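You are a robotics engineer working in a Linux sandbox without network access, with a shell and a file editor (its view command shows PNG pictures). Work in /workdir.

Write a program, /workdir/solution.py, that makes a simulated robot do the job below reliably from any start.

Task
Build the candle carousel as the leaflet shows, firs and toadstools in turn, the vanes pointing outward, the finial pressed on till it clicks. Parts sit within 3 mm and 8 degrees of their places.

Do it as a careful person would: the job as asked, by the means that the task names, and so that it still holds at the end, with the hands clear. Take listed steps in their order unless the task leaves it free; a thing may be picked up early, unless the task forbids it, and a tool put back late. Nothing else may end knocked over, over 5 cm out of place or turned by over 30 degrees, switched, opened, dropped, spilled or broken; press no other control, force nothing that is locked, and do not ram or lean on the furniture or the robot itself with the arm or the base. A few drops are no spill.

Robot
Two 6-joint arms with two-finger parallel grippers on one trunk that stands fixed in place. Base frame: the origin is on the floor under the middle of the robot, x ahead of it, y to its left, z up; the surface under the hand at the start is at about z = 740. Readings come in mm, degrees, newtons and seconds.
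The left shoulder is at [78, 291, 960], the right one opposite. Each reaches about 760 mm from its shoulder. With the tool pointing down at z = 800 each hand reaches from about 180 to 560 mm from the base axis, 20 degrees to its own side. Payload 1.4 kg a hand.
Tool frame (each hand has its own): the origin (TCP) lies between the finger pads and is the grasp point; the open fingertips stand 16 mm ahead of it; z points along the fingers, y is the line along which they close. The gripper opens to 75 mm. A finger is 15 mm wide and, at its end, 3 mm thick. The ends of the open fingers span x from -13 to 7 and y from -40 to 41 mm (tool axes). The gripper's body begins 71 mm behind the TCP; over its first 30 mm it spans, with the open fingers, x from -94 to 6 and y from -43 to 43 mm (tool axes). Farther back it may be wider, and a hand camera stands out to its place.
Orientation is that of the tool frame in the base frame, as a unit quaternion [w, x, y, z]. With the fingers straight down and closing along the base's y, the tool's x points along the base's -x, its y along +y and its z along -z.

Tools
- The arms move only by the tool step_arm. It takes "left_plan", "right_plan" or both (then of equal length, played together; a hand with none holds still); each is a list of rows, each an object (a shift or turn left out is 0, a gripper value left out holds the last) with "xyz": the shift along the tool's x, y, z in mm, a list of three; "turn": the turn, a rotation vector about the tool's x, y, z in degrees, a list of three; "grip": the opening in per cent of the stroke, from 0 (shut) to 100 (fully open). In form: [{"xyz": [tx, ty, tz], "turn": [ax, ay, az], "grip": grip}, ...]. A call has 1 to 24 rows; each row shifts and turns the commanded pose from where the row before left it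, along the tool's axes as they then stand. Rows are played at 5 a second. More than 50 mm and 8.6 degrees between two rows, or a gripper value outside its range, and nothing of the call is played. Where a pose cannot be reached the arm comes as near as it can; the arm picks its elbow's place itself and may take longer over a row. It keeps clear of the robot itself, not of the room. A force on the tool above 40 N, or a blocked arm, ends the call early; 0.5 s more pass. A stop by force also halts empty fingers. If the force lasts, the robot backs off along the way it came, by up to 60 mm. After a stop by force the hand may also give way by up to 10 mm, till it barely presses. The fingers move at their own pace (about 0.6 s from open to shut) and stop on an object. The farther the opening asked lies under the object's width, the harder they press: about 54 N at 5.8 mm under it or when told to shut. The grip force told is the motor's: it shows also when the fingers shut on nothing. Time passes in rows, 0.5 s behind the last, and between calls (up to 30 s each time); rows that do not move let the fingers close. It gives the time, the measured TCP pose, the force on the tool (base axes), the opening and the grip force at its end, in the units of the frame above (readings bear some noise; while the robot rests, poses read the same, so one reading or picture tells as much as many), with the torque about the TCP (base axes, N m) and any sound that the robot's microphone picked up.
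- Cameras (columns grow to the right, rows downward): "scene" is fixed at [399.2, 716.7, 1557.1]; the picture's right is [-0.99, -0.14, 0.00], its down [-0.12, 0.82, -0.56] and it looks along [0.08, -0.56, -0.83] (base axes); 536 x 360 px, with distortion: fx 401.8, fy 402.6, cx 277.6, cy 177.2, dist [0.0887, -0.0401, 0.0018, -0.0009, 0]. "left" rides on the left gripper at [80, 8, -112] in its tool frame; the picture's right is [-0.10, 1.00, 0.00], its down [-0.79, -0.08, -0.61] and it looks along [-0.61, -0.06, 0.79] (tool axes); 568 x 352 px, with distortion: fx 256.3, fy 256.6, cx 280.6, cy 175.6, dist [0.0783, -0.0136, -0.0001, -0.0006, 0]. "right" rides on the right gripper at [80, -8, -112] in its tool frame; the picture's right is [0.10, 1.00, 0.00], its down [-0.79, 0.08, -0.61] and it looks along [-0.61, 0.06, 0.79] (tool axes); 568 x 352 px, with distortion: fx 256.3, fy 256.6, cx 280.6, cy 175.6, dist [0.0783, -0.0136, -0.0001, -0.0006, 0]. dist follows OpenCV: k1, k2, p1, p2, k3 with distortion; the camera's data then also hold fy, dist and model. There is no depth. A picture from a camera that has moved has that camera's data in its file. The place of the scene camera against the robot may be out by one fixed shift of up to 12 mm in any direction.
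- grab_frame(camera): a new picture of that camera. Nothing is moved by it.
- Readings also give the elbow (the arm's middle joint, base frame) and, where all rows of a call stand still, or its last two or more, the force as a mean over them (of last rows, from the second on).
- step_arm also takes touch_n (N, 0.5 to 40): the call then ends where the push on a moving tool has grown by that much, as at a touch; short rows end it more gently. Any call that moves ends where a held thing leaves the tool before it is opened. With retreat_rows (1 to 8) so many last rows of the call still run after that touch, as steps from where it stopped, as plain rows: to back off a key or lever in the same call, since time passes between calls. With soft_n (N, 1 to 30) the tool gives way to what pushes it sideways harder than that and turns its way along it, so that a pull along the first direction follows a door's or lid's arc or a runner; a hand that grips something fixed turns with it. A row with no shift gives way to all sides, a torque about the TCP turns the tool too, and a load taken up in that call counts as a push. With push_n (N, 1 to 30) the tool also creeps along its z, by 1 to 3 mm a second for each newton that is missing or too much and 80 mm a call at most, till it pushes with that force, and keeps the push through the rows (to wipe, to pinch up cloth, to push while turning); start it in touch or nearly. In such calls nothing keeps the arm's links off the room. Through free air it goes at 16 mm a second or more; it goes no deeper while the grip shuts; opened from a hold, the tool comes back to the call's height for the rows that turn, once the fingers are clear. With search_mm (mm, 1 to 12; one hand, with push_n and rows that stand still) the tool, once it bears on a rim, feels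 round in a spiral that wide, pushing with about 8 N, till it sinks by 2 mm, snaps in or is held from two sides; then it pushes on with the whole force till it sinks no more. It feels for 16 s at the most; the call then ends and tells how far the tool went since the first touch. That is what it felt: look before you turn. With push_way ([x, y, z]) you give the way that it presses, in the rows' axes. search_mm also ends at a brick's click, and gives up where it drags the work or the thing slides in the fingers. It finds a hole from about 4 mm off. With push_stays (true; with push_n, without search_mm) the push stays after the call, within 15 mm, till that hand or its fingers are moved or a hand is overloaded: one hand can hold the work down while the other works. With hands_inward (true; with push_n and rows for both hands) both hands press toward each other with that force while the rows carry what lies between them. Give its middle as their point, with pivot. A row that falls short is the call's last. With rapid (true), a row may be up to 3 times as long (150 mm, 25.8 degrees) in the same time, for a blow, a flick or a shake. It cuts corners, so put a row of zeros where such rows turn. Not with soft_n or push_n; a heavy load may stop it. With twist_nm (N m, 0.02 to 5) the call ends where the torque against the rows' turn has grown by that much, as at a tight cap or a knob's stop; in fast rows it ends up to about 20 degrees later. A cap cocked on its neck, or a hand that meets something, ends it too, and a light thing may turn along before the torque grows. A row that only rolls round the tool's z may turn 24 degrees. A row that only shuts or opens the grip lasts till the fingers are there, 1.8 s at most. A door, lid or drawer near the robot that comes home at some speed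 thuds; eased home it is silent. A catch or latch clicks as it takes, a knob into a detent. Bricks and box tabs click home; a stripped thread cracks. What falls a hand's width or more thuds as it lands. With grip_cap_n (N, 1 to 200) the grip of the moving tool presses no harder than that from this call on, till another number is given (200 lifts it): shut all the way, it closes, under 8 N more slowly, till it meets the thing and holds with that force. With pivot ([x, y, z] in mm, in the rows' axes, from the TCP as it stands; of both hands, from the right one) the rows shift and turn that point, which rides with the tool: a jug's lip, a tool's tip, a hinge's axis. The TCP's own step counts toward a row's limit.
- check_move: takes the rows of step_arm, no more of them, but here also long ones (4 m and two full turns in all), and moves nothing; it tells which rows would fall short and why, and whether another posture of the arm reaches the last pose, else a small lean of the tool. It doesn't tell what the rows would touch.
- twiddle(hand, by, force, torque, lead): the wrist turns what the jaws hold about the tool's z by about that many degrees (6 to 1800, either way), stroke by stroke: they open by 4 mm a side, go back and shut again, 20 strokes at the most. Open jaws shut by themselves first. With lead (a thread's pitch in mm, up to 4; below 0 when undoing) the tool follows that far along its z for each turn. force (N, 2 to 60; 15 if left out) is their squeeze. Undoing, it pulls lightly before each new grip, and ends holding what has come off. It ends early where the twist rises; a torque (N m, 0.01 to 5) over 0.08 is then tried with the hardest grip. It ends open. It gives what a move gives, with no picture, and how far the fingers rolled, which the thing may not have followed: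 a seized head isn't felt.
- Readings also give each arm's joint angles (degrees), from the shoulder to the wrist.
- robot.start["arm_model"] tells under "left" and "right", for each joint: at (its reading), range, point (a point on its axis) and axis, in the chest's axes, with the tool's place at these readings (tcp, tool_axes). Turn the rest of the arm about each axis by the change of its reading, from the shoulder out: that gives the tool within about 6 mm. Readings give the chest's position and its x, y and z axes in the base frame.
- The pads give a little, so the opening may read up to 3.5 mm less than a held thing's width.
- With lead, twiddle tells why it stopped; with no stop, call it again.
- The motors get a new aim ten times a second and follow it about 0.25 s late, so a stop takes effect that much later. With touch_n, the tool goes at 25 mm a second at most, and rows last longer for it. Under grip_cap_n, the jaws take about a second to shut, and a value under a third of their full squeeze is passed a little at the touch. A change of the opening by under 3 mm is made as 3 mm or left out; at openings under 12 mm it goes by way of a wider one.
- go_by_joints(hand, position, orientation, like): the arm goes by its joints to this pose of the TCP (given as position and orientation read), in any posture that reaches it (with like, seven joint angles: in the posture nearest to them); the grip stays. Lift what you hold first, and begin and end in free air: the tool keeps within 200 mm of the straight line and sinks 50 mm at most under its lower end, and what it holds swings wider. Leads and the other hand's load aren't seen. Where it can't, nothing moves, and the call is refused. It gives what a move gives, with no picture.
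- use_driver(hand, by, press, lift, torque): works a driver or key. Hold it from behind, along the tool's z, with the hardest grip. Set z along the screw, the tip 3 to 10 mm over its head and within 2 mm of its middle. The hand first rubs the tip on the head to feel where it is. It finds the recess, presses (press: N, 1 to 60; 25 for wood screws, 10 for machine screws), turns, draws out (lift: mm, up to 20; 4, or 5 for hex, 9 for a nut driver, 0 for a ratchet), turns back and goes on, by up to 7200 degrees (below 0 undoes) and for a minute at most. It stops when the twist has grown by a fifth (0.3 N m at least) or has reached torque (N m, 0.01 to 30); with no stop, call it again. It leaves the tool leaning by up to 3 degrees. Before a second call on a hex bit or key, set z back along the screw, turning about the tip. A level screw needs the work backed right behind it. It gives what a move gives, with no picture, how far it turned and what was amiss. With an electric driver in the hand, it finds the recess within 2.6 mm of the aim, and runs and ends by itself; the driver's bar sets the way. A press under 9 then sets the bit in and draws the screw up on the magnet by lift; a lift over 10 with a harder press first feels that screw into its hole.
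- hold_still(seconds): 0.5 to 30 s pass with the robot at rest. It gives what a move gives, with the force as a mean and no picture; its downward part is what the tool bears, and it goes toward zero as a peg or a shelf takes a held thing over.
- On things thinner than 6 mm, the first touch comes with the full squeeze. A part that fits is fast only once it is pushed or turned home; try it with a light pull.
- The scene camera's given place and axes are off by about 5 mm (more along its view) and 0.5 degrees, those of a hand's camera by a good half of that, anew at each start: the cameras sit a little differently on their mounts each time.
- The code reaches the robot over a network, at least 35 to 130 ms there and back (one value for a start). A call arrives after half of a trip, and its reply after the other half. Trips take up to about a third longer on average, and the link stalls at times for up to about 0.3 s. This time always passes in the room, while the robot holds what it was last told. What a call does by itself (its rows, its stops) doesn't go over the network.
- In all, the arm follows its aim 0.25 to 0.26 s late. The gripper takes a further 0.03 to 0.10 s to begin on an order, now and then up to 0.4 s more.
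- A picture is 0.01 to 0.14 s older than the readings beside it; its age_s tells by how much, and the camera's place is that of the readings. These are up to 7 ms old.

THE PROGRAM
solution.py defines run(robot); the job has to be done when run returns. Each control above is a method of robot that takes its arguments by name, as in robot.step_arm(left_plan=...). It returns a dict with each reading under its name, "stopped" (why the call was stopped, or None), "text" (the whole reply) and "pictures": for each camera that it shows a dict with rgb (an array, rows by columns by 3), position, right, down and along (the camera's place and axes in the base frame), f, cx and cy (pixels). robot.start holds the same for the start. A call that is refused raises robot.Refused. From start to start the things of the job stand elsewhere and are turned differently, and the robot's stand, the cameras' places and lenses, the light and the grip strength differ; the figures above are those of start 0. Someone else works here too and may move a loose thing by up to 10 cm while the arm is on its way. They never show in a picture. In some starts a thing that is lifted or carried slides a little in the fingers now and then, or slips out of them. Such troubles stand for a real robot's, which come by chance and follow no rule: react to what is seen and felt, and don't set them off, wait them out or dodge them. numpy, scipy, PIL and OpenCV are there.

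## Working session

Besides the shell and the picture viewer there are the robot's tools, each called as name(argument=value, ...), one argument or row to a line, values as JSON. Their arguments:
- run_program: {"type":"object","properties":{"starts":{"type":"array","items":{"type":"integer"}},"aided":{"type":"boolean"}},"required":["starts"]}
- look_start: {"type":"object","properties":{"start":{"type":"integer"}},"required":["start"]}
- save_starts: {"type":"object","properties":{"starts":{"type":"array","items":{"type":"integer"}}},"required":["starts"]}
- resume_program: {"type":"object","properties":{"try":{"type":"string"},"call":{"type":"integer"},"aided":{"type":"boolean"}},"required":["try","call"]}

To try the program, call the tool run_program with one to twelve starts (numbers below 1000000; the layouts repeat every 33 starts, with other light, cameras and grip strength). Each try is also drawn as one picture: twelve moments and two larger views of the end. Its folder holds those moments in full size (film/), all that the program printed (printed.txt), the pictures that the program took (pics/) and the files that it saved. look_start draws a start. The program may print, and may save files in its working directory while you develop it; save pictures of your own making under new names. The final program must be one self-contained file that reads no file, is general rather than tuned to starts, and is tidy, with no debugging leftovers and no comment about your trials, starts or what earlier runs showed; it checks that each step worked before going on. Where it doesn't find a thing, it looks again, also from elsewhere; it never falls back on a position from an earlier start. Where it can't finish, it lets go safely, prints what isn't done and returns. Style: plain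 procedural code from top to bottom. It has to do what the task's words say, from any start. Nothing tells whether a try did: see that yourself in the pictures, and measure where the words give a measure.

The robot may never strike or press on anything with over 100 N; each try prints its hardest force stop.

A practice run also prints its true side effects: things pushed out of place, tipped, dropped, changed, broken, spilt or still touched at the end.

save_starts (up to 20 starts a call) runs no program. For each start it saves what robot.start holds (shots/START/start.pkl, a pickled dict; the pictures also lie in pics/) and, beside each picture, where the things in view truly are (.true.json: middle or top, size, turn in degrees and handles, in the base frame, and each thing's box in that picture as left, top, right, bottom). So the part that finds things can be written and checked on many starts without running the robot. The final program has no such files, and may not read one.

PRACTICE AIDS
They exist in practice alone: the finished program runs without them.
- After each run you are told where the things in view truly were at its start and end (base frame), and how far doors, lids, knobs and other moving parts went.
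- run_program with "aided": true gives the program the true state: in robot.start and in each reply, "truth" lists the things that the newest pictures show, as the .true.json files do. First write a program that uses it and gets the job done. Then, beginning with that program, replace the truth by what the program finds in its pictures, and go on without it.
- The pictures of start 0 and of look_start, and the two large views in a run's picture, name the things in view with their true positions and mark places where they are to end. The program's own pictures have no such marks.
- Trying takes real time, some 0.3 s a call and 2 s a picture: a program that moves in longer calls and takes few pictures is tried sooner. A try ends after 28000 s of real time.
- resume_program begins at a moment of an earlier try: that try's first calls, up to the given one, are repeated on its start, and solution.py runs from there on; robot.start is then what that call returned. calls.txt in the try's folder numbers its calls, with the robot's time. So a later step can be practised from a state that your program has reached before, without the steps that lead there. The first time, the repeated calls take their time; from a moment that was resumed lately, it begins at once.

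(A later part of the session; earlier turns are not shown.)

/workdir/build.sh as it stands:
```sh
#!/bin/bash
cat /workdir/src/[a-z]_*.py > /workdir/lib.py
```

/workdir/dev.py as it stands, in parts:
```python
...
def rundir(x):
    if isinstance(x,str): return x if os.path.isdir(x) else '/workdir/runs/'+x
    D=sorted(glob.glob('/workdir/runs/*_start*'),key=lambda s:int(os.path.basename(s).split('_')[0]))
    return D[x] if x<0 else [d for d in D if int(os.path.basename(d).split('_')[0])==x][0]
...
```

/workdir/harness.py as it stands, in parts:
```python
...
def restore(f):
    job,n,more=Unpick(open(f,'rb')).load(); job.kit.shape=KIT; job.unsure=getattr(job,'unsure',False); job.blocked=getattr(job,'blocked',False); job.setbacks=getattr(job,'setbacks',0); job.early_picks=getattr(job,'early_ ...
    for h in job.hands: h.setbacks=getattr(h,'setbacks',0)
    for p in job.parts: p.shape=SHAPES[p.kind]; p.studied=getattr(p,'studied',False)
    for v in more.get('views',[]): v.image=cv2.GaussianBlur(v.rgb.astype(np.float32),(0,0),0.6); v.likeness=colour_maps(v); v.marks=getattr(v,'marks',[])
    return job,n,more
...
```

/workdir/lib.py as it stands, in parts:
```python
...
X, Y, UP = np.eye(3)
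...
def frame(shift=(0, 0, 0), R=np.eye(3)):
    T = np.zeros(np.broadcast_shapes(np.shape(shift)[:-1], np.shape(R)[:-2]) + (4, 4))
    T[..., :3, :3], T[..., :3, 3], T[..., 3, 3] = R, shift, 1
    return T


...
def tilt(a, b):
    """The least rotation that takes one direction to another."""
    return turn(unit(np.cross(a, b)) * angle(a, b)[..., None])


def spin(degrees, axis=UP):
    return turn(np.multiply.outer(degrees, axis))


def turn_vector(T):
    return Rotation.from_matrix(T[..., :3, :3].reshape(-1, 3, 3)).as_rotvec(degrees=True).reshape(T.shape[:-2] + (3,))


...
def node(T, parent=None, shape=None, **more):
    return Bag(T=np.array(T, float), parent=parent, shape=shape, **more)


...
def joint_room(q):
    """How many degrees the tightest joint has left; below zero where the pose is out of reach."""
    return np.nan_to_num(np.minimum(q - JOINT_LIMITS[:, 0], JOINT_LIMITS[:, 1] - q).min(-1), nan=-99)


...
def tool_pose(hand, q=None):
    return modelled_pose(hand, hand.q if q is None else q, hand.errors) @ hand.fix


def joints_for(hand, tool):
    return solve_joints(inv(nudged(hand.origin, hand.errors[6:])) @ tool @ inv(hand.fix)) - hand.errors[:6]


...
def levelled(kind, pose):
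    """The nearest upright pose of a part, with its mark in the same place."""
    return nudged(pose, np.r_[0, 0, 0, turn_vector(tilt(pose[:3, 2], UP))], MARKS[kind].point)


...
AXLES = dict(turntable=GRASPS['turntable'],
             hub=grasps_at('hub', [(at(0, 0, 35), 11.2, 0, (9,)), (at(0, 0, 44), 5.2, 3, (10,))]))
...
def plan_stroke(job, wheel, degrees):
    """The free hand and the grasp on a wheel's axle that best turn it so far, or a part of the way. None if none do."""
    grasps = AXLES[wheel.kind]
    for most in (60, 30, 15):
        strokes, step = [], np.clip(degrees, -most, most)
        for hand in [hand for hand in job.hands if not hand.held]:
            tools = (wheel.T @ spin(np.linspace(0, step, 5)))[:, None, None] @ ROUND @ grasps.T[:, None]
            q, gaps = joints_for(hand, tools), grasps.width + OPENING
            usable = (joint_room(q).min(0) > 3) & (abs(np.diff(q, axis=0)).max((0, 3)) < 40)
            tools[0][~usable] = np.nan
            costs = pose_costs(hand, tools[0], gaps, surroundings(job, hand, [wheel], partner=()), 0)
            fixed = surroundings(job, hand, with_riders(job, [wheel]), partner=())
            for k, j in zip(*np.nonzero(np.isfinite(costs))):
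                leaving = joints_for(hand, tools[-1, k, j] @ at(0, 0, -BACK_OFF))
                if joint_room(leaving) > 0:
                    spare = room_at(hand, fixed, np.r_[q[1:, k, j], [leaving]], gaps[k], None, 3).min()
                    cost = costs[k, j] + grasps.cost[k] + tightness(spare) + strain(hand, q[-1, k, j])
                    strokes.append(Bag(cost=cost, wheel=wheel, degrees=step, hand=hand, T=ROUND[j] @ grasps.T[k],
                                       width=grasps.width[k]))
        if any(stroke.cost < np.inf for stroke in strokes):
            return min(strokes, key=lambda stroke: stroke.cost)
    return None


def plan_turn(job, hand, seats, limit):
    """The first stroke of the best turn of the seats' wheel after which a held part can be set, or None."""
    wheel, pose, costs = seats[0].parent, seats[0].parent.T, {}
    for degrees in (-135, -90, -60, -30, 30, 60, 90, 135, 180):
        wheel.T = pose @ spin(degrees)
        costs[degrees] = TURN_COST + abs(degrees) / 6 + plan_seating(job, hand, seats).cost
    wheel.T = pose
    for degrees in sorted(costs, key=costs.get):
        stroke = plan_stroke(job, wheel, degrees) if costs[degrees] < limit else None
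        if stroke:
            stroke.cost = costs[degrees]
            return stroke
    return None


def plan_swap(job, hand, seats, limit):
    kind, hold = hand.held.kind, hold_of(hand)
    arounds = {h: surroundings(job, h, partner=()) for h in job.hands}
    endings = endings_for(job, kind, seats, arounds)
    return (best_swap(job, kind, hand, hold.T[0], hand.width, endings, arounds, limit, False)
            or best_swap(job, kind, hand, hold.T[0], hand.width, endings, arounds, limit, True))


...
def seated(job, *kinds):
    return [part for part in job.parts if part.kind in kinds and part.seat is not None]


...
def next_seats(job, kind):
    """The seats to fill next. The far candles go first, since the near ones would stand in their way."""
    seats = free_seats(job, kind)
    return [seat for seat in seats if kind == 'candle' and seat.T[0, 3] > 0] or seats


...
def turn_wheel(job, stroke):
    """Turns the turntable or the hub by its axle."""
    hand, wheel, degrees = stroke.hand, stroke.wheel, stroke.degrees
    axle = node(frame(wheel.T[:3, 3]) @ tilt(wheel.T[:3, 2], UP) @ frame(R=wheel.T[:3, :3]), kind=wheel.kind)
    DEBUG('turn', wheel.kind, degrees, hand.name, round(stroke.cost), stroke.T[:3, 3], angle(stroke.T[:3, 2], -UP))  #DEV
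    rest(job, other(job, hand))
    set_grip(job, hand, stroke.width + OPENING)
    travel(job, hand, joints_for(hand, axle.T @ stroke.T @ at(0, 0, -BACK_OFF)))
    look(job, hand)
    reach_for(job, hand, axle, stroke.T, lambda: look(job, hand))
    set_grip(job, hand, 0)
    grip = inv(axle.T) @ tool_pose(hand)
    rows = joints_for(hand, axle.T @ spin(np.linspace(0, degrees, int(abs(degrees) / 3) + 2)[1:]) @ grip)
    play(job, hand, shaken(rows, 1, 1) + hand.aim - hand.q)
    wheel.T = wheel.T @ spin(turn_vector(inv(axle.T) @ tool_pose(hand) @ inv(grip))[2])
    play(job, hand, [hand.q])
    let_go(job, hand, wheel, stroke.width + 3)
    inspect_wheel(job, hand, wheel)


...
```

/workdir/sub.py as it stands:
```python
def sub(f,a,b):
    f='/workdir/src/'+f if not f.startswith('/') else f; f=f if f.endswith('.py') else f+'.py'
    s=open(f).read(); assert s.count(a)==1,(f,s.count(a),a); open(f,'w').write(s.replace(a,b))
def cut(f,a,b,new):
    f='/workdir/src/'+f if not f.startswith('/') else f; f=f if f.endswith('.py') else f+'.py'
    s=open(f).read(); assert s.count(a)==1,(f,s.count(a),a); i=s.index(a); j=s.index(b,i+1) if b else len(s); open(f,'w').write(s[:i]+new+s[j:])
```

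run_program(
  starts=[358,363,401,428,413,431,403],
  aided=true,
)

```text
start 358: the program ran to its end; ended at 2526 s after 1286 calls; force stops 0; side effects: none; picture: runs/041_start358/film.png
truly, at the start (base frame, mm): spindle turntable middle [658.0, 341.0, 815.0], turned 111.0 degrees; fir figure middle [615.0, 475.0, 767.0], turned 95.0 degrees; toadstool figure middle [505.0, 315.0, 769.0], turned -106.0 degrees; fir figure middle [523.0, 362.0, 776.0], turned 19.0 degrees; toadstool figure middle [332.0, 254.0, 769.0], turned -37.0 degrees; turned pillar middle [574.0, 419.0, 810.0], turned -90.0 degrees; turned pillar middle [574.0, 363.0, 810.0], turned -90.0 degrees; top beam middle [387.0, 401.0, 753.0], turned 53.0 degrees; small candle middle [374.0, 141.0, 780.0], turned -90.0 degrees; small candle middle [374.0, 91.0, 780.0], turned -90.0 degrees; small candle middle [374.0, 41.0, 780.0], turned -90.0 degrees; small candle middle [374.0, -9.0, 780.0], turned -90.0 degrees; fan hub middle [345.0, -97.0, 773.0], turned 2.0 degrees; fan vane middle [458.0, -149.0, 759.0], turned -155.0 degrees; fan vane middle [540.0, -134.0, 764.0], turned -90.0 degrees; fan vane middle [664.0, -98.0, 751.0], turned 47.0 degrees
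truly, at the end (base frame, mm): spindle turntable middle [538.0, 66.0, 832.0], turned 86.0 degrees; fir figure middle [562.0, 88.0, 811.0], turned 45.0 degrees; toadstool figure middle [516.0, 91.0, 804.0], turned -104.0 degrees; fir figure middle [513.0, 45.0, 811.0], turned 30.0 degrees; turned pillar middle [538.0, 134.0, 814.0], turned -121.0 degrees; turned pillar middle [538.0, -2.0, 814.0], turned -110.0 degrees; top beam middle [538.0, 66.0, 867.0], turned 90.0 degrees; small candle middle [484.0, 12.0, 798.0], turned -99.0 degrees; small candle middle [592.0, 13.0, 798.0], turned -60.0 degrees; small candle middle [592.0, 120.0, 798.0], turned -70.0 degrees; small candle middle [484.0, 120.0, 798.0], turned -89.0 degrees; fan hub middle [538.0, 66.0, 911.0], turned 30.0 degrees; fan vane middle [484.0, 97.0, 912.0], turned 149.0 degrees; fan vane middle [537.0, 3.0, 911.0], turned -91.0 degrees; fan vane middle [592.0, 97.0, 911.0], turned 30.0 degrees; fan vane middle [592.0, 34.0, 910.0], turned -30.0 degrees
Setback: the finial does not go home
Setback: the finial does not go home
The carousel is built.

start 363: the program ran to its end; ended at 2306 s after 1151 calls; force stops 0; side effects: none; picture: runs/041_start363/film.png
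truly, at the start (base frame, mm): spindle turntable middle [552.0, 271.0, 824.0], turned 109.0 degrees; fir figure middle [421.0, 462.0, 776.0], turned 140.0 degrees; toadstool figure middle [285.0, 304.0, 769.0], turned 102.0 degrees; fir figure middle [281.0, 404.0, 776.0], turned -67.0 degrees; toadstool figure middle [235.0, 29.0, 769.0], turned 115.0 degrees; turned pillar middle [474.0, 419.0, 810.0], turned -90.0 degrees; turned pillar middle [474.0, 363.0, 810.0], turned -90.0 degrees; top beam middle [309.0, 460.0, 753.0], turned 3.0 degrees; small candle middle [274.0, 141.0, 780.0], turned -90.0 degrees; small candle middle [274.0, 91.0, 780.0], turned -90.0 degrees; small candle middle [274.0, 41.0, 780.0], turned -90.0 degrees; small candle middle [274.0, -9.0, 780.0], turned -90.0 degrees; fan hub middle [227.0, -124.0, 773.0], turned 18.0 degrees; fan vane middle [372.0, -89.0, 761.0], turned -127.0 degrees; fan vane middle [440.0, -134.0, 764.0], turned -90.0 degrees; fan vane middle [551.0, -79.0, 753.0], turned 174.0 degrees
truly, at the end (base frame, mm): spindle turntable middle [438.0, 66.0, 832.0], turned 70.0 degrees; fir figure middle [423.0, 96.0, 811.0], turned 117.0 degrees; toadstool figure middle [408.0, 52.0, 803.0], turned 84.0 degrees; fir figure middle [452.0, 36.0, 811.0], turned -146.0 degrees; toadstool figure middle [467.0, 80.0, 804.0], turned 102.0 degrees; turned pillar middle [437.0, -2.0, 814.0], turned -110.0 degrees; turned pillar middle [437.0, 134.0, 814.0], turned -131.0 degrees; top beam middle [437.0, 66.0, 866.0], turned -90.0 degrees; small candle middle [384.0, 120.0, 798.0], turned -110.0 degrees; small candle middle [384.0, 13.0, 798.0], turned -121.0 degrees; small candle middle [491.0, 12.0, 798.0], turned -110.0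 degrees; small candle middle [491.0, 120.0, 798.0], turned -61.0 degrees; fan hub middle [437.0, 66.0, 911.0], turned 105.0 degrees; fan vane middle [453.0, 5.0, 911.0], turned -75.0 degrees; fan vane middle [393.0, 22.0, 911.0], turned -135.0 degrees; fan vane middle [377.0, 83.0, 911.0], turned 165.0 degrees
Setback: the right camera cannot see the place of the vane
Setback: the right camera cannot see the place of the vane
Setback: the right camera cannot see the place of the vane
The carousel is built.

start 401: the program ran to its end; ended at 2854 s after 1429 calls; force stops 0; side effects: none; picture: runs/041_start401/film.png
truly, at the start (base frame, mm): spindle turntable middle [624.0, 216.0, 824.0], turned -90.0 degrees; fir figure middle [538.0, 410.0, 776.0], turned 173.0 degrees; toadstool figure middle [582.0, 326.0, 769.0], turned -17.0 degrees; fir figure middle [492.0, 247.0, 776.0], turned 46.0 degrees; toadstool figure middle [377.0, 113.0, 769.0], turned 171.0 degrees; turned pillar middle [624.0, 369.0, 810.0], turned -90.0 degrees; turned pillar middle [624.0, 313.0, 810.0], turned -90.0 degrees; top beam middle [439.0, 281.0, 753.0], turned -90.0 degrees; small candle middle [424.0, 91.0, 780.0], turned -90.0 degrees; small candle middle [424.0, 41.0, 780.0], turned -90.0 degrees; small candle middle [424.0, -9.0, 780.0], turned -90.0 degrees; small candle middle [424.0, -59.0, 780.0], turned -90.0 degrees; fan hub middle [381.0, -165.0, 773.0], turned 117.0 degrees; fan vane middle [524.0, -184.0, 764.0], turned -90.0 degrees; fan vane middle [590.0, -184.0, 764.0], turned -90.0 degrees; fan vane middle [664.0, -144.0, 760.0], turned 31.0 degrees
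truly, at the end (base frame, mm): spindle turntable middle [588.0, 15.0, 832.0], turned -51.0 degrees; fir figure middle [620.0, 12.0, 811.0], turned -104.0 degrees; toadstool figure middle [591.0, 48.0, 804.0], turned -69.0 degrees; fir figure middle [555.0, 19.0, 811.0], turned 55.0 degrees; toadstool figure middle [584.0, -17.0, 803.0], turned -149.0 degrees; turned pillar middle [588.0, 84.0, 814.0], turned -119.0 degrees; turned pillar middle [588.0, -52.0, 814.0], turned -100.0 degrees; top beam middle [588.0, 15.0, 866.0], turned 90.0 degrees; small candle middle [642.0, 70.0, 798.0], turned -130.0 degrees; small candle middle [534.0, 70.0, 798.0], turned -89.0 degrees; small candle middle [534.0, -37.0, 798.0], turned -99.0 degrees; small candle middle [642.0, -37.0, 798.0], turned -51.0 degrees; fan hub middle [587.0, 14.0, 911.0], turned -154.0 degrees; fan vane middle [583.0, -49.0, 910.0], turned -94.0 degrees; fan vane middle [639.0, -22.0, 911.0], turned -34.0 degrees; fan vane middle [535.0, 49.0, 912.0], turned 146.0 degrees
Setback: the right hand cannot reach its goal
Setback: the right hand did not get to its goal
Setback: the right hand cannot reach its goal
Setback: the right hand cannot reach its goal
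Setback: the right hand cannot reach its goal
Setback: the right hand cannot reach its goal
Setback: the right hand cannot reach its goal
Setback: the left hand did not get to its goal
The carousel is built.

start 428: the program ran to its end; ended at 2749 s after 1360 calls; force stops 0; side effects: none; picture: runs/041_start428/film.png
truly, at the start (base frame, mm): spindle turntable middle [687.0, 380.0, 811.0], turned -176.0 degrees; fir figure middle [526.0, 398.0, 776.0], turned -152.0 degrees; toadstool figure middle [483.0, 258.0, 769.0], turned -103.0 degrees; fir figure middle [661.0, 290.0, 776.0], turned 99.0 degrees; toadstool figure middle [354.0, 86.0, 750.0], turned 96.0 degrees; turned pillar middle [624.0, 369.0, 810.0], turned -90.0 degrees; turned pillar middle [624.0, 313.0, 810.0], turned -90.0 degrees; top beam middle [412.0, 232.0, 753.0], turned -70.0 degrees; small candle middle [424.0, 91.0, 780.0], turned -90.0 degrees; small candle middle [424.0, 41.0, 780.0], turned -90.0 degrees; small candle middle [424.0, -9.0, 780.0], turned -90.0 degrees; small candle middle [424.0, -59.0, 780.0], turned -90.0 degrees; fan hub middle [397.0, -162.0, 773.0], turned -8.0 degrees; fan vane middle [509.0, -162.0, 761.0], turned 27.0 degrees; fan vane middle [590.0, -184.0, 764.0], turned -90.0 degrees; fan vane middle [681.0, -188.0, 753.0], turned -31.0 degrees
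truly, at the end (base frame, mm): spindle turntable middle [587.0, 16.0, 832.0], turned 6.0 degrees; fir figure middle [613.0, -5.0, 811.0], turned -29.0 degrees; toadstool figure middle [608.0, 41.0, 804.0], turned 109.0 degrees; fir figure middle [562.0, 36.0, 811.0], turned -25.0 degrees; toadstool figure middle [567.0, -9.0, 803.0], turned -88.0 degrees; turned pillar middle [588.0, -52.0, 814.0], turned -110.0 degrees; turned pillar middle [588.0, 84.0, 814.0], turned -100.0 degrees; top beam middle [588.0, 17.0, 866.0], turned -90.0 degrees; small candle middle [642.0, 70.0, 798.0], turned -126.0 degrees; small candle middle [534.0, 70.0, 798.0], turned -89.0 degrees; small candle middle [534.0, -37.0, 798.0], turned -99.0 degrees; small candle middle [642.0, -37.0, 798.0], turned -51.0 degrees; fan hub middle [587.0, 15.0, 911.0], turned -86.0 degrees; fan vane middle [643.0, -12.0, 912.0], turned -26.0 degrees; fan vane middle [531.0, 43.0, 911.0], turned 154.0 degrees; fan vane middle [591.0, -47.0, 911.0], turned -86.0 degrees
Setback: the left hand cannot reach its goal
The carousel is built.

start 413: the program ran to its end; ended at 2373 s after 1239 calls; force stops 0; side effects: none; picture: runs/041_start413/film.png
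truly, at the start (base frame, mm): spindle turntable middle [524.0, 216.0, 824.0], turned -90.0 degrees; fir figure middle [471.0, 405.0, 776.0], turned -116.0 degrees; toadstool figure middle [352.0, 433.0, 760.0], turned -1.0 degrees; fir figure middle [486.0, 297.0, 776.0], turned -84.0 degrees; toadstool figure middle [278.0, 129.0, 769.0], turned -18.0 degrees; turned pillar middle [524.0, 369.0, 810.0], turned -90.0 degrees; turned pillar middle [524.0, 313.0, 810.0], turned -90.0 degrees; top beam middle [368.0, 243.0, 753.0], turned -76.0 degrees; small candle middle [324.0, 91.0, 780.0], turned -90.0 degrees; small candle middle [324.0, 41.0, 780.0], turned -90.0 degrees; small candle middle [324.0, -9.0, 780.0], turned -90.0 degrees; small candle middle [324.0, -59.0, 780.0], turned -90.0 degrees; fan hub middle [254.0, -168.0, 766.0], turned -160.0 degrees; fan vane middle [435.0, -178.0, 755.0], turned -106.0 degrees; fan vane middle [490.0, -184.0, 764.0], turned -90.0 degrees; fan vane middle [582.0, -146.0, 758.0], turned 71.0 degrees
truly, at the end (base frame, mm): spindle turntable middle [488.0, 16.0, 832.0], turned -104.0 degrees; fir figure middle [505.0, -12.0, 811.0], turned -60.0 degrees; toadstool figure middle [516.0, 33.0, 804.0], turned -171.0 degrees; fir figure middle [471.0, 45.0, 811.0], turned -140.0 degrees; toadstool figure middle [460.0, 0.0, 803.0], turned -61.0 degrees; turned pillar middle [487.0, 84.0, 814.0], turned -130.0 degrees; turned pillar middle [488.0, -52.0, 814.0], turned -79.0 degrees; top beam middle [487.0, 16.0, 866.0], turned -90.0 degrees; small candle middle [541.0, 70.0, 798.0], turned -70.0 degrees; small candle middle [434.0, -37.0, 798.0], turned -103.0 degrees; small candle middle [542.0, -37.0, 798.0],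 turned -112.0 degrees; small candle middle [434.0, 70.0, 798.0], turned -69.0 degrees; fan hub middle [488.0, 16.0, 911.0], turned -49.0 degrees; fan vane middle [446.0, 63.0, 911.0], turned 131.0 degrees; fan vane middle [467.0, -44.0, 911.0], turned -109.0 degrees; fan vane middle [508.0, 75.0, 912.0], turned 71.0 degrees
Setback: the fingers did not close well on the vane
The carousel is built.

start 431: the program ran to its end; ended at 2699 s after 1324 calls; force stops 0; side effects: none; picture: runs/041_start431/film.png
truly, at the start (base frame, mm): spindle turntable middle [476.0, 369.0, 824.0], turned -7.0 degrees; fir figure middle [295.0, 536.0, 776.0], turned -72.0 degrees; toadstool figure middle [277.0, 463.0, 769.0], turned 26.0 degrees; fir figure middle [350.0, 458.0, 776.0], turned 134.0 degrees; toadstool figure middle [197.0, 517.0, 769.0], turned -25.0 degrees; turned pillar middle [424.0, 519.0, 810.0], turned -90.0 degrees; turned pillar middle [424.0, 463.0, 810.0], turned -90.0 degrees; top beam middle [264.0, 577.0, 749.0], turned -2.0 degrees; small candle middle [224.0, 241.0, 780.0], turned -90.0 degrees; small candle middle [224.0, 191.0, 780.0], turned -90.0 degrees; small candle middle [224.0, 141.0, 780.0], turned -90.0 degrees; small candle middle [224.0, 91.0, 780.0], turned -90.0 degrees; fan hub middle [227.0, 14.0, 773.0], turned -113.0 degrees; fan vane middle [324.0, -34.0, 764.0], turned -90.0 degrees; fan vane middle [390.0, -34.0, 764.0], turned -90.0 degrees; fan vane middle [456.0, -34.0, 764.0], turned -90.0 degrees
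truly, at the end (base frame, mm): spindle turntable middle [388.0, 166.0, 832.0], turned -51.0 degrees; fir figure middle [384.0, 134.0, 811.0], turned -119.0 degrees; toadstool figure middle [355.0, 170.0, 804.0], turned -71.0 degrees; fir figure middle [391.0, 199.0, 811.0], turned 74.0 degrees; toadstool figure middle [420.0, 163.0, 803.0], turned -67.0 degrees; turned pillar middle [388.0, 98.0, 814.0], turned -122.0 degrees; turned pillar middle [388.0, 234.0, 814.0], turned -146.0 degrees; top beam middle [388.0, 166.0, 866.0], turned -90.0 degrees; small candle middle [334.0, 113.0, 798.0], turned -138.0 degrees; small candle middle [442.0, 220.0, 798.0], turned -80.0 degrees; small candle middle [334.0, 220.0, 798.0], turned -139.0 degrees; fan hub middle [388.0, 166.0, 911.0], turned 13.0 degrees; fan vane middle [345.0, 212.0, 912.0], turned 133.0 degrees; fan vane middle [406.0, 226.0, 912.0], turned 73.0 degrees; fan vane middle [369.0, 106.0, 911.0], turned -107.0 degrees; fan vane middle [449.0, 180.0, 911.0], turned 13.0 degrees
Setback: the fingers did not close well on the vane
Setback: the right camera cannot see the place of the vane
Setback: something is in the way of the vane
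Setback: something is in the way of the vane
Setback: the finial has slid in the right hand
The carousel is built.

start 403: the program ran to its end; ended at 2390 s after 1210 calls; force stops 0; side effects: none; picture: runs/041_start403/film.png
truly, at the start (base frame, mm): spindle turntable middle [474.0, 366.0, 824.0], turned -90.0 degrees; fir figure middle [336.0, 506.0, 776.0], turned -64.0 degrees; toadstool figure middle [331.0, 443.0, 769.0], turned 77.0 degrees; fir figure middle [410.0, 485.0, 776.0], turned -1.0 degrees; toadstool figure middle [562.0, 436.0, 760.0], turned -30.0 degrees; turned pillar middle [474.0, 519.0, 810.0], turned -90.0 degrees; turned pillar middle [474.0, 463.0, 810.0], turned -90.0 degrees; top beam middle [289.0, 431.0, 753.0], turned -90.0 degrees; small candle middle [274.0, 241.0, 780.0], turned -90.0 degrees; small candle middle [274.0, 191.0, 780.0], turned -90.0 degrees; small candle middle [274.0, 141.0, 780.0], turned -90.0 degrees; small candle middle [274.0, 91.0, 780.0], turned -90.0 degrees; fan hub middle [251.0, 16.0, 773.0], turned 51.0 degrees; fan vane middle [374.0, -34.0, 764.0], turned -90.0 degrees; fan vane middle [467.0, 6.0, 759.0], turned 74.0 degrees; fan vane middle [552.0, -30.0, 750.0], turned 124.0 degrees
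truly, at the end (base frame, mm): spindle turntable middle [437.0, 166.0, 832.0], turned -114.0 degrees; fir figure middle [449.0, 136.0, 811.0], turned -132.0 degrees; toadstool figure middle [406.0, 155.0, 804.0], turned 30.0 degrees; fir figure middle [425.0, 197.0, 811.0], turned -77.0 degrees; toadstool figure middle [468.0, 178.0, 803.0], turned 45.0 degrees; turned pillar middle [437.0, 98.0, 814.0], turned -131.0 degrees; turned pillar middle [437.0, 234.0, 814.0], turned -128.0 degrees; top beam middle [437.0, 166.0, 866.0], turned -90.0 degrees; small candle middle [383.0, 113.0, 798.0], turned -112.0 degrees; small candle middle [491.0, 220.0, 798.0], turned -70.0 degrees; small candle middle [490.0, 112.0, 798.0], turned -71.0 degrees; small candle middle [383.0, 220.0, 798.0], turned -100.0 degrees; fan hub middle [437.0, 166.0, 911.0], turned 100.0 degrees; fan vane middle [496.0, 144.0, 911.0], turned -20.0 degrees; fan vane middle [378.0, 188.0, 911.0], turned 160.0 degrees; fan vane middle [426.0, 228.0, 911.0], turned 100.0 degrees
Setback: the left hand does not get round the toadstool
The carousel is built.
```

```bash
cd /workdir; cat fin.py; python3 fin.py 041; grep -v '^\.' runs/041_start401/log.txt | grep -B7 -A1 "cannot reach its goal" | cut -c1-170 | head -70
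```

```text
import glob,sys,re,collections
for d in sorted(glob.glob(f'/workdir/runs/{sys.argv[1]}_start*')):
    K=collections.defaultdict(list)
    for l in open(d+'/log.txt'):
        m=re.search(r'FINAL (.*) r (\S+) z (\S+) tilt (\S+)',l)
        if m: K[m[1].split()[-1] if 'figure' not in m[1] else m[1].split()[0]].append(tuple(map(float,m.groups()[1:])))
    print(d.split('_')[-1],' | '.join(f"{k[:4]}x{len(v)} r{min(x[0] for x in v):.0f}-{max(x[0] for x in v):.0f} z{min(x[1] for x in v):.0f}-{max(x[1] for x in v):.0f} t{max(x[2] for x in v):.0f}" for k,v in K.items()))
start358 hubx1 r0-0 z162-162 t1 | vanex3 r62-63 z162-163 t4 | firx2 r32-33 z62-62 t0 | candx4 r76-76 z49-49 t0 | turnx1 r0-0 z83-83 t0 | toadx2 r33-33 z54-55 t0 | beamx1 r0-0 z118-118 t0 | pillx2 r68-68 z65-65 t0
start363 hubx1 r1-1 z162-162 t0 | vanex4 r63-63 z162-162 t4 | firx2 r33-34 z62-62 t0 | candx4 r76-76 z49-49 t0 | turnx1 r1-1 z83-83 t0 | toadx2 r32-33 z54-55 t0 | beamx1 r1-1 z117-117 t0 | pillx2 r68-68 z65-65 t0
start401 hubx1 r3-3 z162-162 t1 | vanex3 r62-66 z161-163 t4 | firx2 r32-33 z62-62 t1 | candx4 r76-76 z49-49 t0 | turnx1 r2-2 z83-83 t1 | toadx2 r32-34 z54-55 t1 | beamx1 r2-2 z117-117 t0 | pillx2 r68-68 z65-65 t0
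start403 hubx1 r0-0 z162-162 t0 | vanex3 r63-63 z162-162 t3 | firx2 r33-33 z62-62 t0 | candx4 r76-76 z49-49 t0 | turnx1 r0-0 z83-83 t0 | toadx2 r33-33 z54-55 t0 | beamx1 r0-0 z117-117 t0 | pillx2 r68-68 z65-65 t0
start413 hubx1 r1-1 z162-162 t0 | vanex3 r62-64 z162-163 t4 | firx2 r33-33 z62-62 t0 | candx4 r76-76 z49-49 t0 | turnx1 r1-1 z83-83 t0 | toadx2 r32-33 z54-55 t0 | beamx1 r1-1 z117-117 t0 | pillx2 r68-68 z65-65 t0
start428 hubx1 r2-2 z162-162 t1 | vanex3 r62-64 z162-163 t4 | firx2 r32-33 z62-62 t0 | candx4 r76-76 z49-49 t0 | turnx1 r1-1 z83-83 t0 | toadx2 r32-33 z54-55 t0 | beamx1 r0-0 z117-117 t0 | pillx2 r68-68 z65-65 t0
start431 hubx1 r0-0 z162-162 t1 | vanex3 r62-63 z162-163 t4 | firx2 r33-33 z62-62 t0 | candx4 r76-76 z49-49 t0 | turnx1 r0-0 z83-83 t0 | toadx2 r32-33 z54-55 t0 | beamx1 r0-0 z117-117 t0 | pillx2 r68-68 z65-65 t0
 967 deliver vane left inf 42.7 None
 967 turn hub 60 right 43 [2.4 -6.5 40.8] 50.00000000000001
 986 reached hub 0 [-0.7 0.3 0.4]
 993 -- 1446s cpu227 380MB 16 seated
 994 hold vane [(0.55)] 53 1.0 2 [0.5 0.2 0.5 0.5 0.5 -0.7]
 994 deliver vane left inf 30.9 None
 994 turn hub 60 right 31 [-8.3 -1.5 38.1] 70.00000000000001
 997 SETBACK the right hand cannot reach its goal 
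 997 -- 1451s cpu228 380MB 16 seated
--
 1007 turn hub 60 right 31 [-8.3 -1.5 38.1] 70.00000000000001
 1008 SETBACK the right hand did not get to its goal 
 1008 -- 1465s cpu231 380MB 16 seated
 1009 -- 1468s cpu231 380MB 16 seated
 1010 hold vane [(0.53)] 53 1.0 2 [-0.2 0. 0.1 -0. 0. -0.1]
 1010 deliver vane left inf 30.9 None
 1010 turn hub 60 right 31 [-8.3 -1.5 38.1] 70.00000000000001
 1014 SETBACK the right hand cannot reach its goal 
 1014 -- 1473s cpu231 380MB 16 seated
 1023 review 4 can 0.94/47 can 0.86/102 can 0.89/122 can 0.93/33 pil 0.76/206 pil 0.83/161 toa 0.80/157 toa 0.83/151 fir 0.73/227 fir 0.76/96 van 0.76/526 van 0.71/399 va
 1023 -- 1484s cpu233 380MB 16 seated
 1024 hold vane [(0.52)] 55 1.0 2 [-0.1 -0. 0.2 0. 0. 0. ]
 1024 deliver vane left inf 30.8 None
 1024 turn hub 60 right 31 [-8.3 -1.5 38.1] 70.00000000000001
 1027 SETBACK the right hand cannot reach its goal 
 1027 -- 1487s cpu234 380MB 16 seated
 1036 review 4 can 0.94/49 can 0.82/54 can 0.91/130 can 0.94/37 pil 0.77/237 pil 0.80/228 toa 0.81/162 toa 0.82/145 fir 0.77/221 fir 0.74/96 van 0.73/498 van 0.73/411 van
 1036 -- 1498s cpu235 380MB 16 seated
 1037 hold vane [(0.53)] 54 1.0 2 [-0. -0. 0.1 0. 0. -0.1]
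 1037 deliver vane left inf 30.8 None
 1037 turn hub 60 right 31 [-8.3 -1.5 38.1] 70.00000000000001
 1040 SETBACK the right hand cannot reach its goal 
 1040 -- 1501s cpu236 380MB 16 seated
 1049 review 4 can 0.95/106 can 0.89/100 can 0.90/133 can 0.94/52 pil 0.76/189 pil 0.83/180 toa 0.79/170 toa 0.85/130 fir 0.78/232 fir 0.69/57 van 0.77/504 van 0.73/374 v
 1049 -- 1510s cpu238 380MB 16 seated
 1050 hold vane [(0.53)] 54 1.0 2 [-0. 0. 0.1 0.1 0. -0.1]
 1050 deliver vane left inf 30.8 None
 1050 turn hub 60 right 31 [-8.3 -1.5 38.1] 70.00000000000001
 1053 SETBACK the right hand cannot reach its goal 
 1053 -- 1514s cpu238 380MB 16 seated
 1062 review 4 can 0.94/84 can 0.84/129 can 0.89/125 can 0.94/51 pil 0.73/227 pil 0.81/147 toa 0.79/149 toa 0.82/138 fir 0.78/236 fir 0.73/95 van 0.78/427 van 0.74/451 va
 1062 -- 1525s cpu240 380MB 16 seated
 1063 hold vane [(0.52)] 54 1.0 2 [-0.1 -0.1 0.1 0.1 -0. 0. ]
 1063 deliver vane left inf 30.8 None
 1063 turn hub 60 right 31 [-8.3 -1.5 38.1] 70.00000000000001
 1066 SETBACK the right hand cannot reach its goal 
 1066 -- 1529s cpu241 380MB 16 seated
```

```bash
cd /workdir; export OMP_NUM_THREADS=1 OPENBLAS_NUM_THREADS=1; grep -v '^\.' runs/041_start401/log.txt | awk '$1>=1066 && $1<=1200' | grep -v -E " -- | hold | review " | cut -c1-150 | head -24; cat > t.py <<'E'
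from harness import *
d=rundir('041_start401')
job,n,m=restore(d+'/sb0997.pkl'); h=job.hands[1]; hub=seated(job,'hub')[0]
print(h.q,h.fix[:3,3],turn_vector(h.fix))
s=plan_stroke(job,hub,60); print(s.cost,s.degrees,s.T[:3,3])
T=tool_pose(h)
q=joints_for(h,T@frame(np.outer(np.arange(0,50,5),UP))); print(np.c_[q,joint_room(q)])
job,n,m=restore(d+'/ck0993.pkl'); h=job.hands[1]; hub=seated(job,'hub')[0]
s=plan_stroke(job,hub,60); print(s.cost,s.degrees,s.T[:3,3],h.fix[:3,3],turn_vector(h.fix), hub.T[:3,2])
q=joints_for(h,hub.T@s.T@frame(np.outer(np.arange(-45,1,5),UP))); print(np.c_[q,joint_room(q)])
E
python3 t.py; grep -v '^\.' runs/041_start428/log.txt | grep -B4 -A3 "cannot reach its goal" | cut -c1-170;  grep -v '^\.' runs/041_start363/log.txt | grep -B4 -A3 "cannot see" | grep -v " -- " | cut -c1-150 | head -30
```

```text
 1066 SETBACK the right hand cannot reach its goal 
 1077 lay vane 0 [-166.8 215. 14.5] 59 0.0
 1078 STOP left stopped in row 14 (left hand): the held thing left the tool; the commanded pose is now the measured one ['heard: thud', 'stopped in ro
 1079 SETBACK the left hand did not get to its goal 
 1089 lay vane 0 [-170.2 282.8 14.2] 58 0.0
 1103 fetch vane right 11 12.0 147 at[67.5 -4.06 28.77] w36.0 tilt38 [3. -320. 15.] 0
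 1107 before vane 0.81 165 True [-0.5 0.4 0.3 2.2 0.7 1.4]
 1113 reached vane 0.9 [-0.6 -1.9 -1.2]
 1117 deliver vane right 3.1 None None
 1146 line_up [1.7 -4.7 -1.8] [-0.5 -1.4 -1.7] [0.6 1.8 3.4] [-0.7 -0.9 -2.1] [-1.1 0.1 1.5] [1.2 -0.8 5.8] [0.5 -0.8 -1.7]
 1149 entry [-0.1 -0.5 -5. ] [2.6 2. 1.1]
 1153 pushed 3 [0.3 -0.2 2. 0. -0.3 -1.3] [2.4 2.1 1.7] False [41. 45. -31. 50. -31. 13.]
 1156 pushed 6 [-0. 0. 1.5 0.9 -1.6 -1.7] [2. 2.6 0.1] False [42. 45. -30. 50. -31. 13.]
 1159 find_held [(0.62), (0.58), (0.58), (0.58), (0.57)] 0.67 0 [0.7 -0.1 1. -0.5 -10.2 0.3]
 1159 pushed 9 [-0.4 0.3 1.2 2.4 -4.5 0.6] [0.8 1.8 -1.9] False [41. 45. -30. 51. -31. 13.]
 1164 left vane 0.73 344 [-0.1 0.4 0.5 2.9 -1.3 -0.4] [([-0.9 , -1.21, 138.02, 2.42, -1.77, -36.1 ])]
 1164 fetch vane right 7 37.0 412 at[8.03 0. -3.58] w5.9 tilt140 [70. -432. 1.] 155
 1169 before vane 0.76 139 True [0.1 0.1 0. -0.5 -0.3 -0.1]
 1181 reached vane 0.6 [-0.6 1.1 -0.1]
 1184 look right [((0.0), 41), ((0.0), 41)] [0. 0. 0. 0. 0. 0.]
 1184 find_held [(0.31), (0.62), (0.62), (0.6), (0.62), (0.61), (0.62), (0.61)] 0.75 0 [-1.6 0. 2. 0.6 5.7 0.9]
 1185 look right [((0.0), 47), ((0.0), 47)] [0. 0. 0. 0. 0. 0.]
 1185 deliver vane right inf None (37, 'at[28.61 7.13 23.5 ] w2.0 tilt65')
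[ 48.86  63.12 -57.28  54.56 -65.54  60.36] [ 0.54  0.27 -1.93] [-0.73 -0.36  0.08]
21.918380364338958 60 [-8.33 -1.47 38.08]
[[ 48.86  63.12 -57.28  54.56 -65.54  60.36   2.72]
 [ 48.38  62.91 -56.33  52.88 -65.31  59.32   3.67]
 [ 47.9   62.77 -55.52  51.29 -65.08  58.31   4.48]
 [ 47.42  62.69 -54.84  49.78 -64.84  57.31   5.16]
 [ 46.95  62.68 -54.27  48.34 -64.6   56.34   5.73]
 [ 46.47  62.71 -53.81  46.98 -64.35  55.39   6.19]
 [ 46.    62.8  -53.44  45.69 -64.1   54.47   6.56]
 [ 45.53  62.94 -53.16  44.46 -63.84  53.56   6.84]
 [ 45.07  63.12 -52.98  43.3  -63.58  52.68   7.02]
 [ 44.6   63.34 -52.88  42.2  -63.31  51.81   7.12]]
17.24134195837332 60 [-8.33 -1.47 38.08] [ 1.21 -0.72  0.08] [0.11 0.02 0.11] [-0.01 -0.05  1.  ]
[[ 48.2   60.22 -50.9   49.58 -64.57  61.46   7.43]
 [ 47.72  60.17 -50.26  48.09 -64.33  60.48   7.67]
 [ 47.25  60.17 -49.71  46.67 -64.09  59.52   7.91]
 [ 46.77  60.22 -49.24  45.31 -63.84  58.58   8.16]
 [ 46.29  60.3  -48.85  44.01 -63.58  57.65   8.42]
 [ 45.82  60.43 -48.54  42.77 -63.33  56.75   8.67]
 [ 45.35  60.59 -48.31  41.58 -63.06  55.87   8.94]
 [ 44.88  60.79 -48.15  40.45 -62.8   55.02   9.2 ]
 [ 44.42  61.03 -48.05  39.38 -62.53  54.18   9.47]
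 [ 43.95  61.3  -48.03  38.35 -62.26  53.35   9.74]]
 1147 spin hub 12.0 [0.58 0.58 0.59 0.73] 0.28
 1147 -- 1835s cpu421 481MB 18 seated
 1147 fetch vane right 12 63.0 223 at[27.92 -10.69 15.12] w2.0 tilt115 [102. -296. 5.] 69
 1147 turn hub -60.0 left 6 [5. 2.9 41.9] 40.00000000000001
 1159 SETBACK the left hand cannot reach its goal 
 1159 -- 1854s cpu429 481MB 18 seated
 1176 spin turntable -22.5 [0.2 0.23 0.61 0.62] 0.23
 1176 review 8 can 0.92/84 can 0.85/274 can 0.87/266 can 0.93/122 pil 0.76/434 pil 0.77/362 toa 0.74/307 toa 0.77/180 fir 0.72/262 fir 0.73/458 van 0.73/839 van 0.75/812 
 882 hold vane [(0.68), (0.66)] 311 11.1 1 [-1.5 0. 1.4 0.6 2.9 0.5]
 885 hold vane [(0.68)] 186 10.9 0 [-0.3 0.1 0.5 -0. 0.4 -0.1]
 885 deliver vane left 5.2 None None
 887 SETBACK the right camera cannot see the place of the vane 
 897 review 4 can 0.90/44 can 0.86/61 can 0.80/131 can 0.84/111 pil 0.73/53 pil 0.64/159 toa 0.76/39 toa 0.78/114 fir 0.62/145 van 0.61/536 van 0.68/5
 898 hold vane [(0.64)] 184 10.9 0 [-0.2 -0.3 0.2 -0.4 0.5 0.2]
 898 deliver vane left 20.0 None None
 901 SETBACK the right camera cannot see the place of the vane 
 911 review 4 can 0.84/45 can 0.89/77 can 0.78/94 can 0.86/121 pil 0.74/127 pil 0.68/203 toa 0.82/66 toa 0.79/115 fir 0.64/132 van 0.62/577 van 0.72/4
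 912 hold vane [(0.65)] 183 10.9 0 [-0.1 -0. 0.2 -0.1 0.2 0.1]
 912 deliver vane left 34.5 None None
 915 SETBACK the right camera cannot see the place of the vane 
 929 review 4 can 0.79/7 >> 0.81/52 can 0.85/85 can 0.84/88 can 0.84/117 pil 0.69/116 pil 0.61/151 toa 0.72/20 >> 0.78/74 toa 0.78/109 fir 0.64/166 va
```

```bash
cd /workdir; export OMP_NUM_THREADS=1 OPENBLAS_NUM_THREADS=1; python3 - <<'E'
from sub import *
sub('h_plan','''    wheel.T = pose
    for degrees in sorted(costs, key=costs.get):
        stroke = plan_stroke(job, wheel, degrees) if costs[degrees] < limit else None
        if stroke:
            stroke.cost = costs[degrees]
            return stroke
    return None
''','''    wheel.T, best = pose, None
    for degrees in sorted(costs, key=costs.get):
        stroke = plan_stroke(job, wheel, degrees) if costs[degrees] < limit else None
        if stroke:
            stroke.cost = costs[degrees] + max(0, stroke.cost - 15)
            best, limit = (stroke, stroke.cost) if stroke.cost < limit else (best, limit)
    return best
''')
sub('h_plan','''    grasps = AXLES[wheel.kind]
''','''    grasps, axle = AXLES[wheel.kind], levelled(wheel.kind, wheel.T)
''')
sub('h_plan','tools = (wheel.T @ spin(np.linspace(0, step, 5)))','tools = (axle @ spin(np.linspace(0, step, 5)))')
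sub('j_steps','''node(frame(wheel.T[:3, 3]) @ tilt(wheel.T[:3, 2], UP) @ frame(R=wheel.T[:3, :3]), kind=wheel.kind)''','''node(levelled(wheel.kind, wheel.T), kind=wheel.kind)''')
E
./build.sh; cat > t.py <<'E'
from harness import *
d=rundir('041_start401')
for f in ('ck0993','ck1009','ck1023','ck1036','ck1049'):
    job,n,m=restore(f'{d}/{f}.pkl'); h=job.hands[0]; t=time.time()
    s=plan_turn(job,h,next_seats(job,'vane'),174); w=plan_swap(job,h,next_seats(job,'vane'),174)
    print(f,s and (round(s.cost),s.degrees,s.T[:3,3]),w and round(w.cost),round(time.time()-t))
for d in sorted(glob.glob('runs/04*')+glob.glob('runs/039*')):
    L=[l for l in open(d+'/log.txt') if not l.startswith('.')]
    for a,b in zip(L,L[1:]):
        if ' deliver ' in a and ' turn ' in b and '401' not in d:
            k=int(a.split()[0]); f=[c for c in sorted(glob.glob(d+'/ck*.pkl')) if int(c[-8:-4])<=k][-1]
            job,_,_=restore(f); h=[h for h in job.hands if h.held][0]
            s=plan_turn(job,h,next_seats(job,h.held.kind),174); print(d[5:],a.strip()[:60],b.strip()[:30],'->',s and (round(s.cost),s.degrees))
E
timeout 560 python3 t.py
```

```text
ck0993 (43, np.int64(60), array([-8.33, -1.47, 38.08])) 63 4
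ck1009 (31, np.int64(15), array([-0.  , -6.89, 40.79])) 63 4
ck1023 (31, np.int64(15), array([-0.  , -6.89, 40.79])) 63 3
ck1036 (31, np.int64(15), array([-0.  , -6.89, 40.79])) 63 4
ck1049 (38, np.int64(30), array([-2.89, -5.01, 41.89])) 63 4
039_start333 1065 deliver vane left 27.5 26.8 None 1065 turn hub -30 right 27 [-7 -> (27, np.int64(-30))
039_start343 1112 deliver vane left inf 50.9 None 1112 turn hub -60 right 51 [-4 -> (50, np.int64(-60))
039_start348 362 deliver toadstool left inf 31.3 None 362 turn turntable 60 right 31 -> (31, np.int64(60))
039_start348 1112 deliver vane left inf 35.3 None 1112 turn hub 30 right 35 [-5. -> (29, np.int64(30))
041_start431 1038 deliver vane left inf 35.5 None 1038 turn hub 60 right 35 [-4. -> (35, np.int64(60))
041_start431 1124 deliver vane left 33.4 30.8 None 1124 turn hub 30 right 31 [-5. -> (31, np.int64(30))
```

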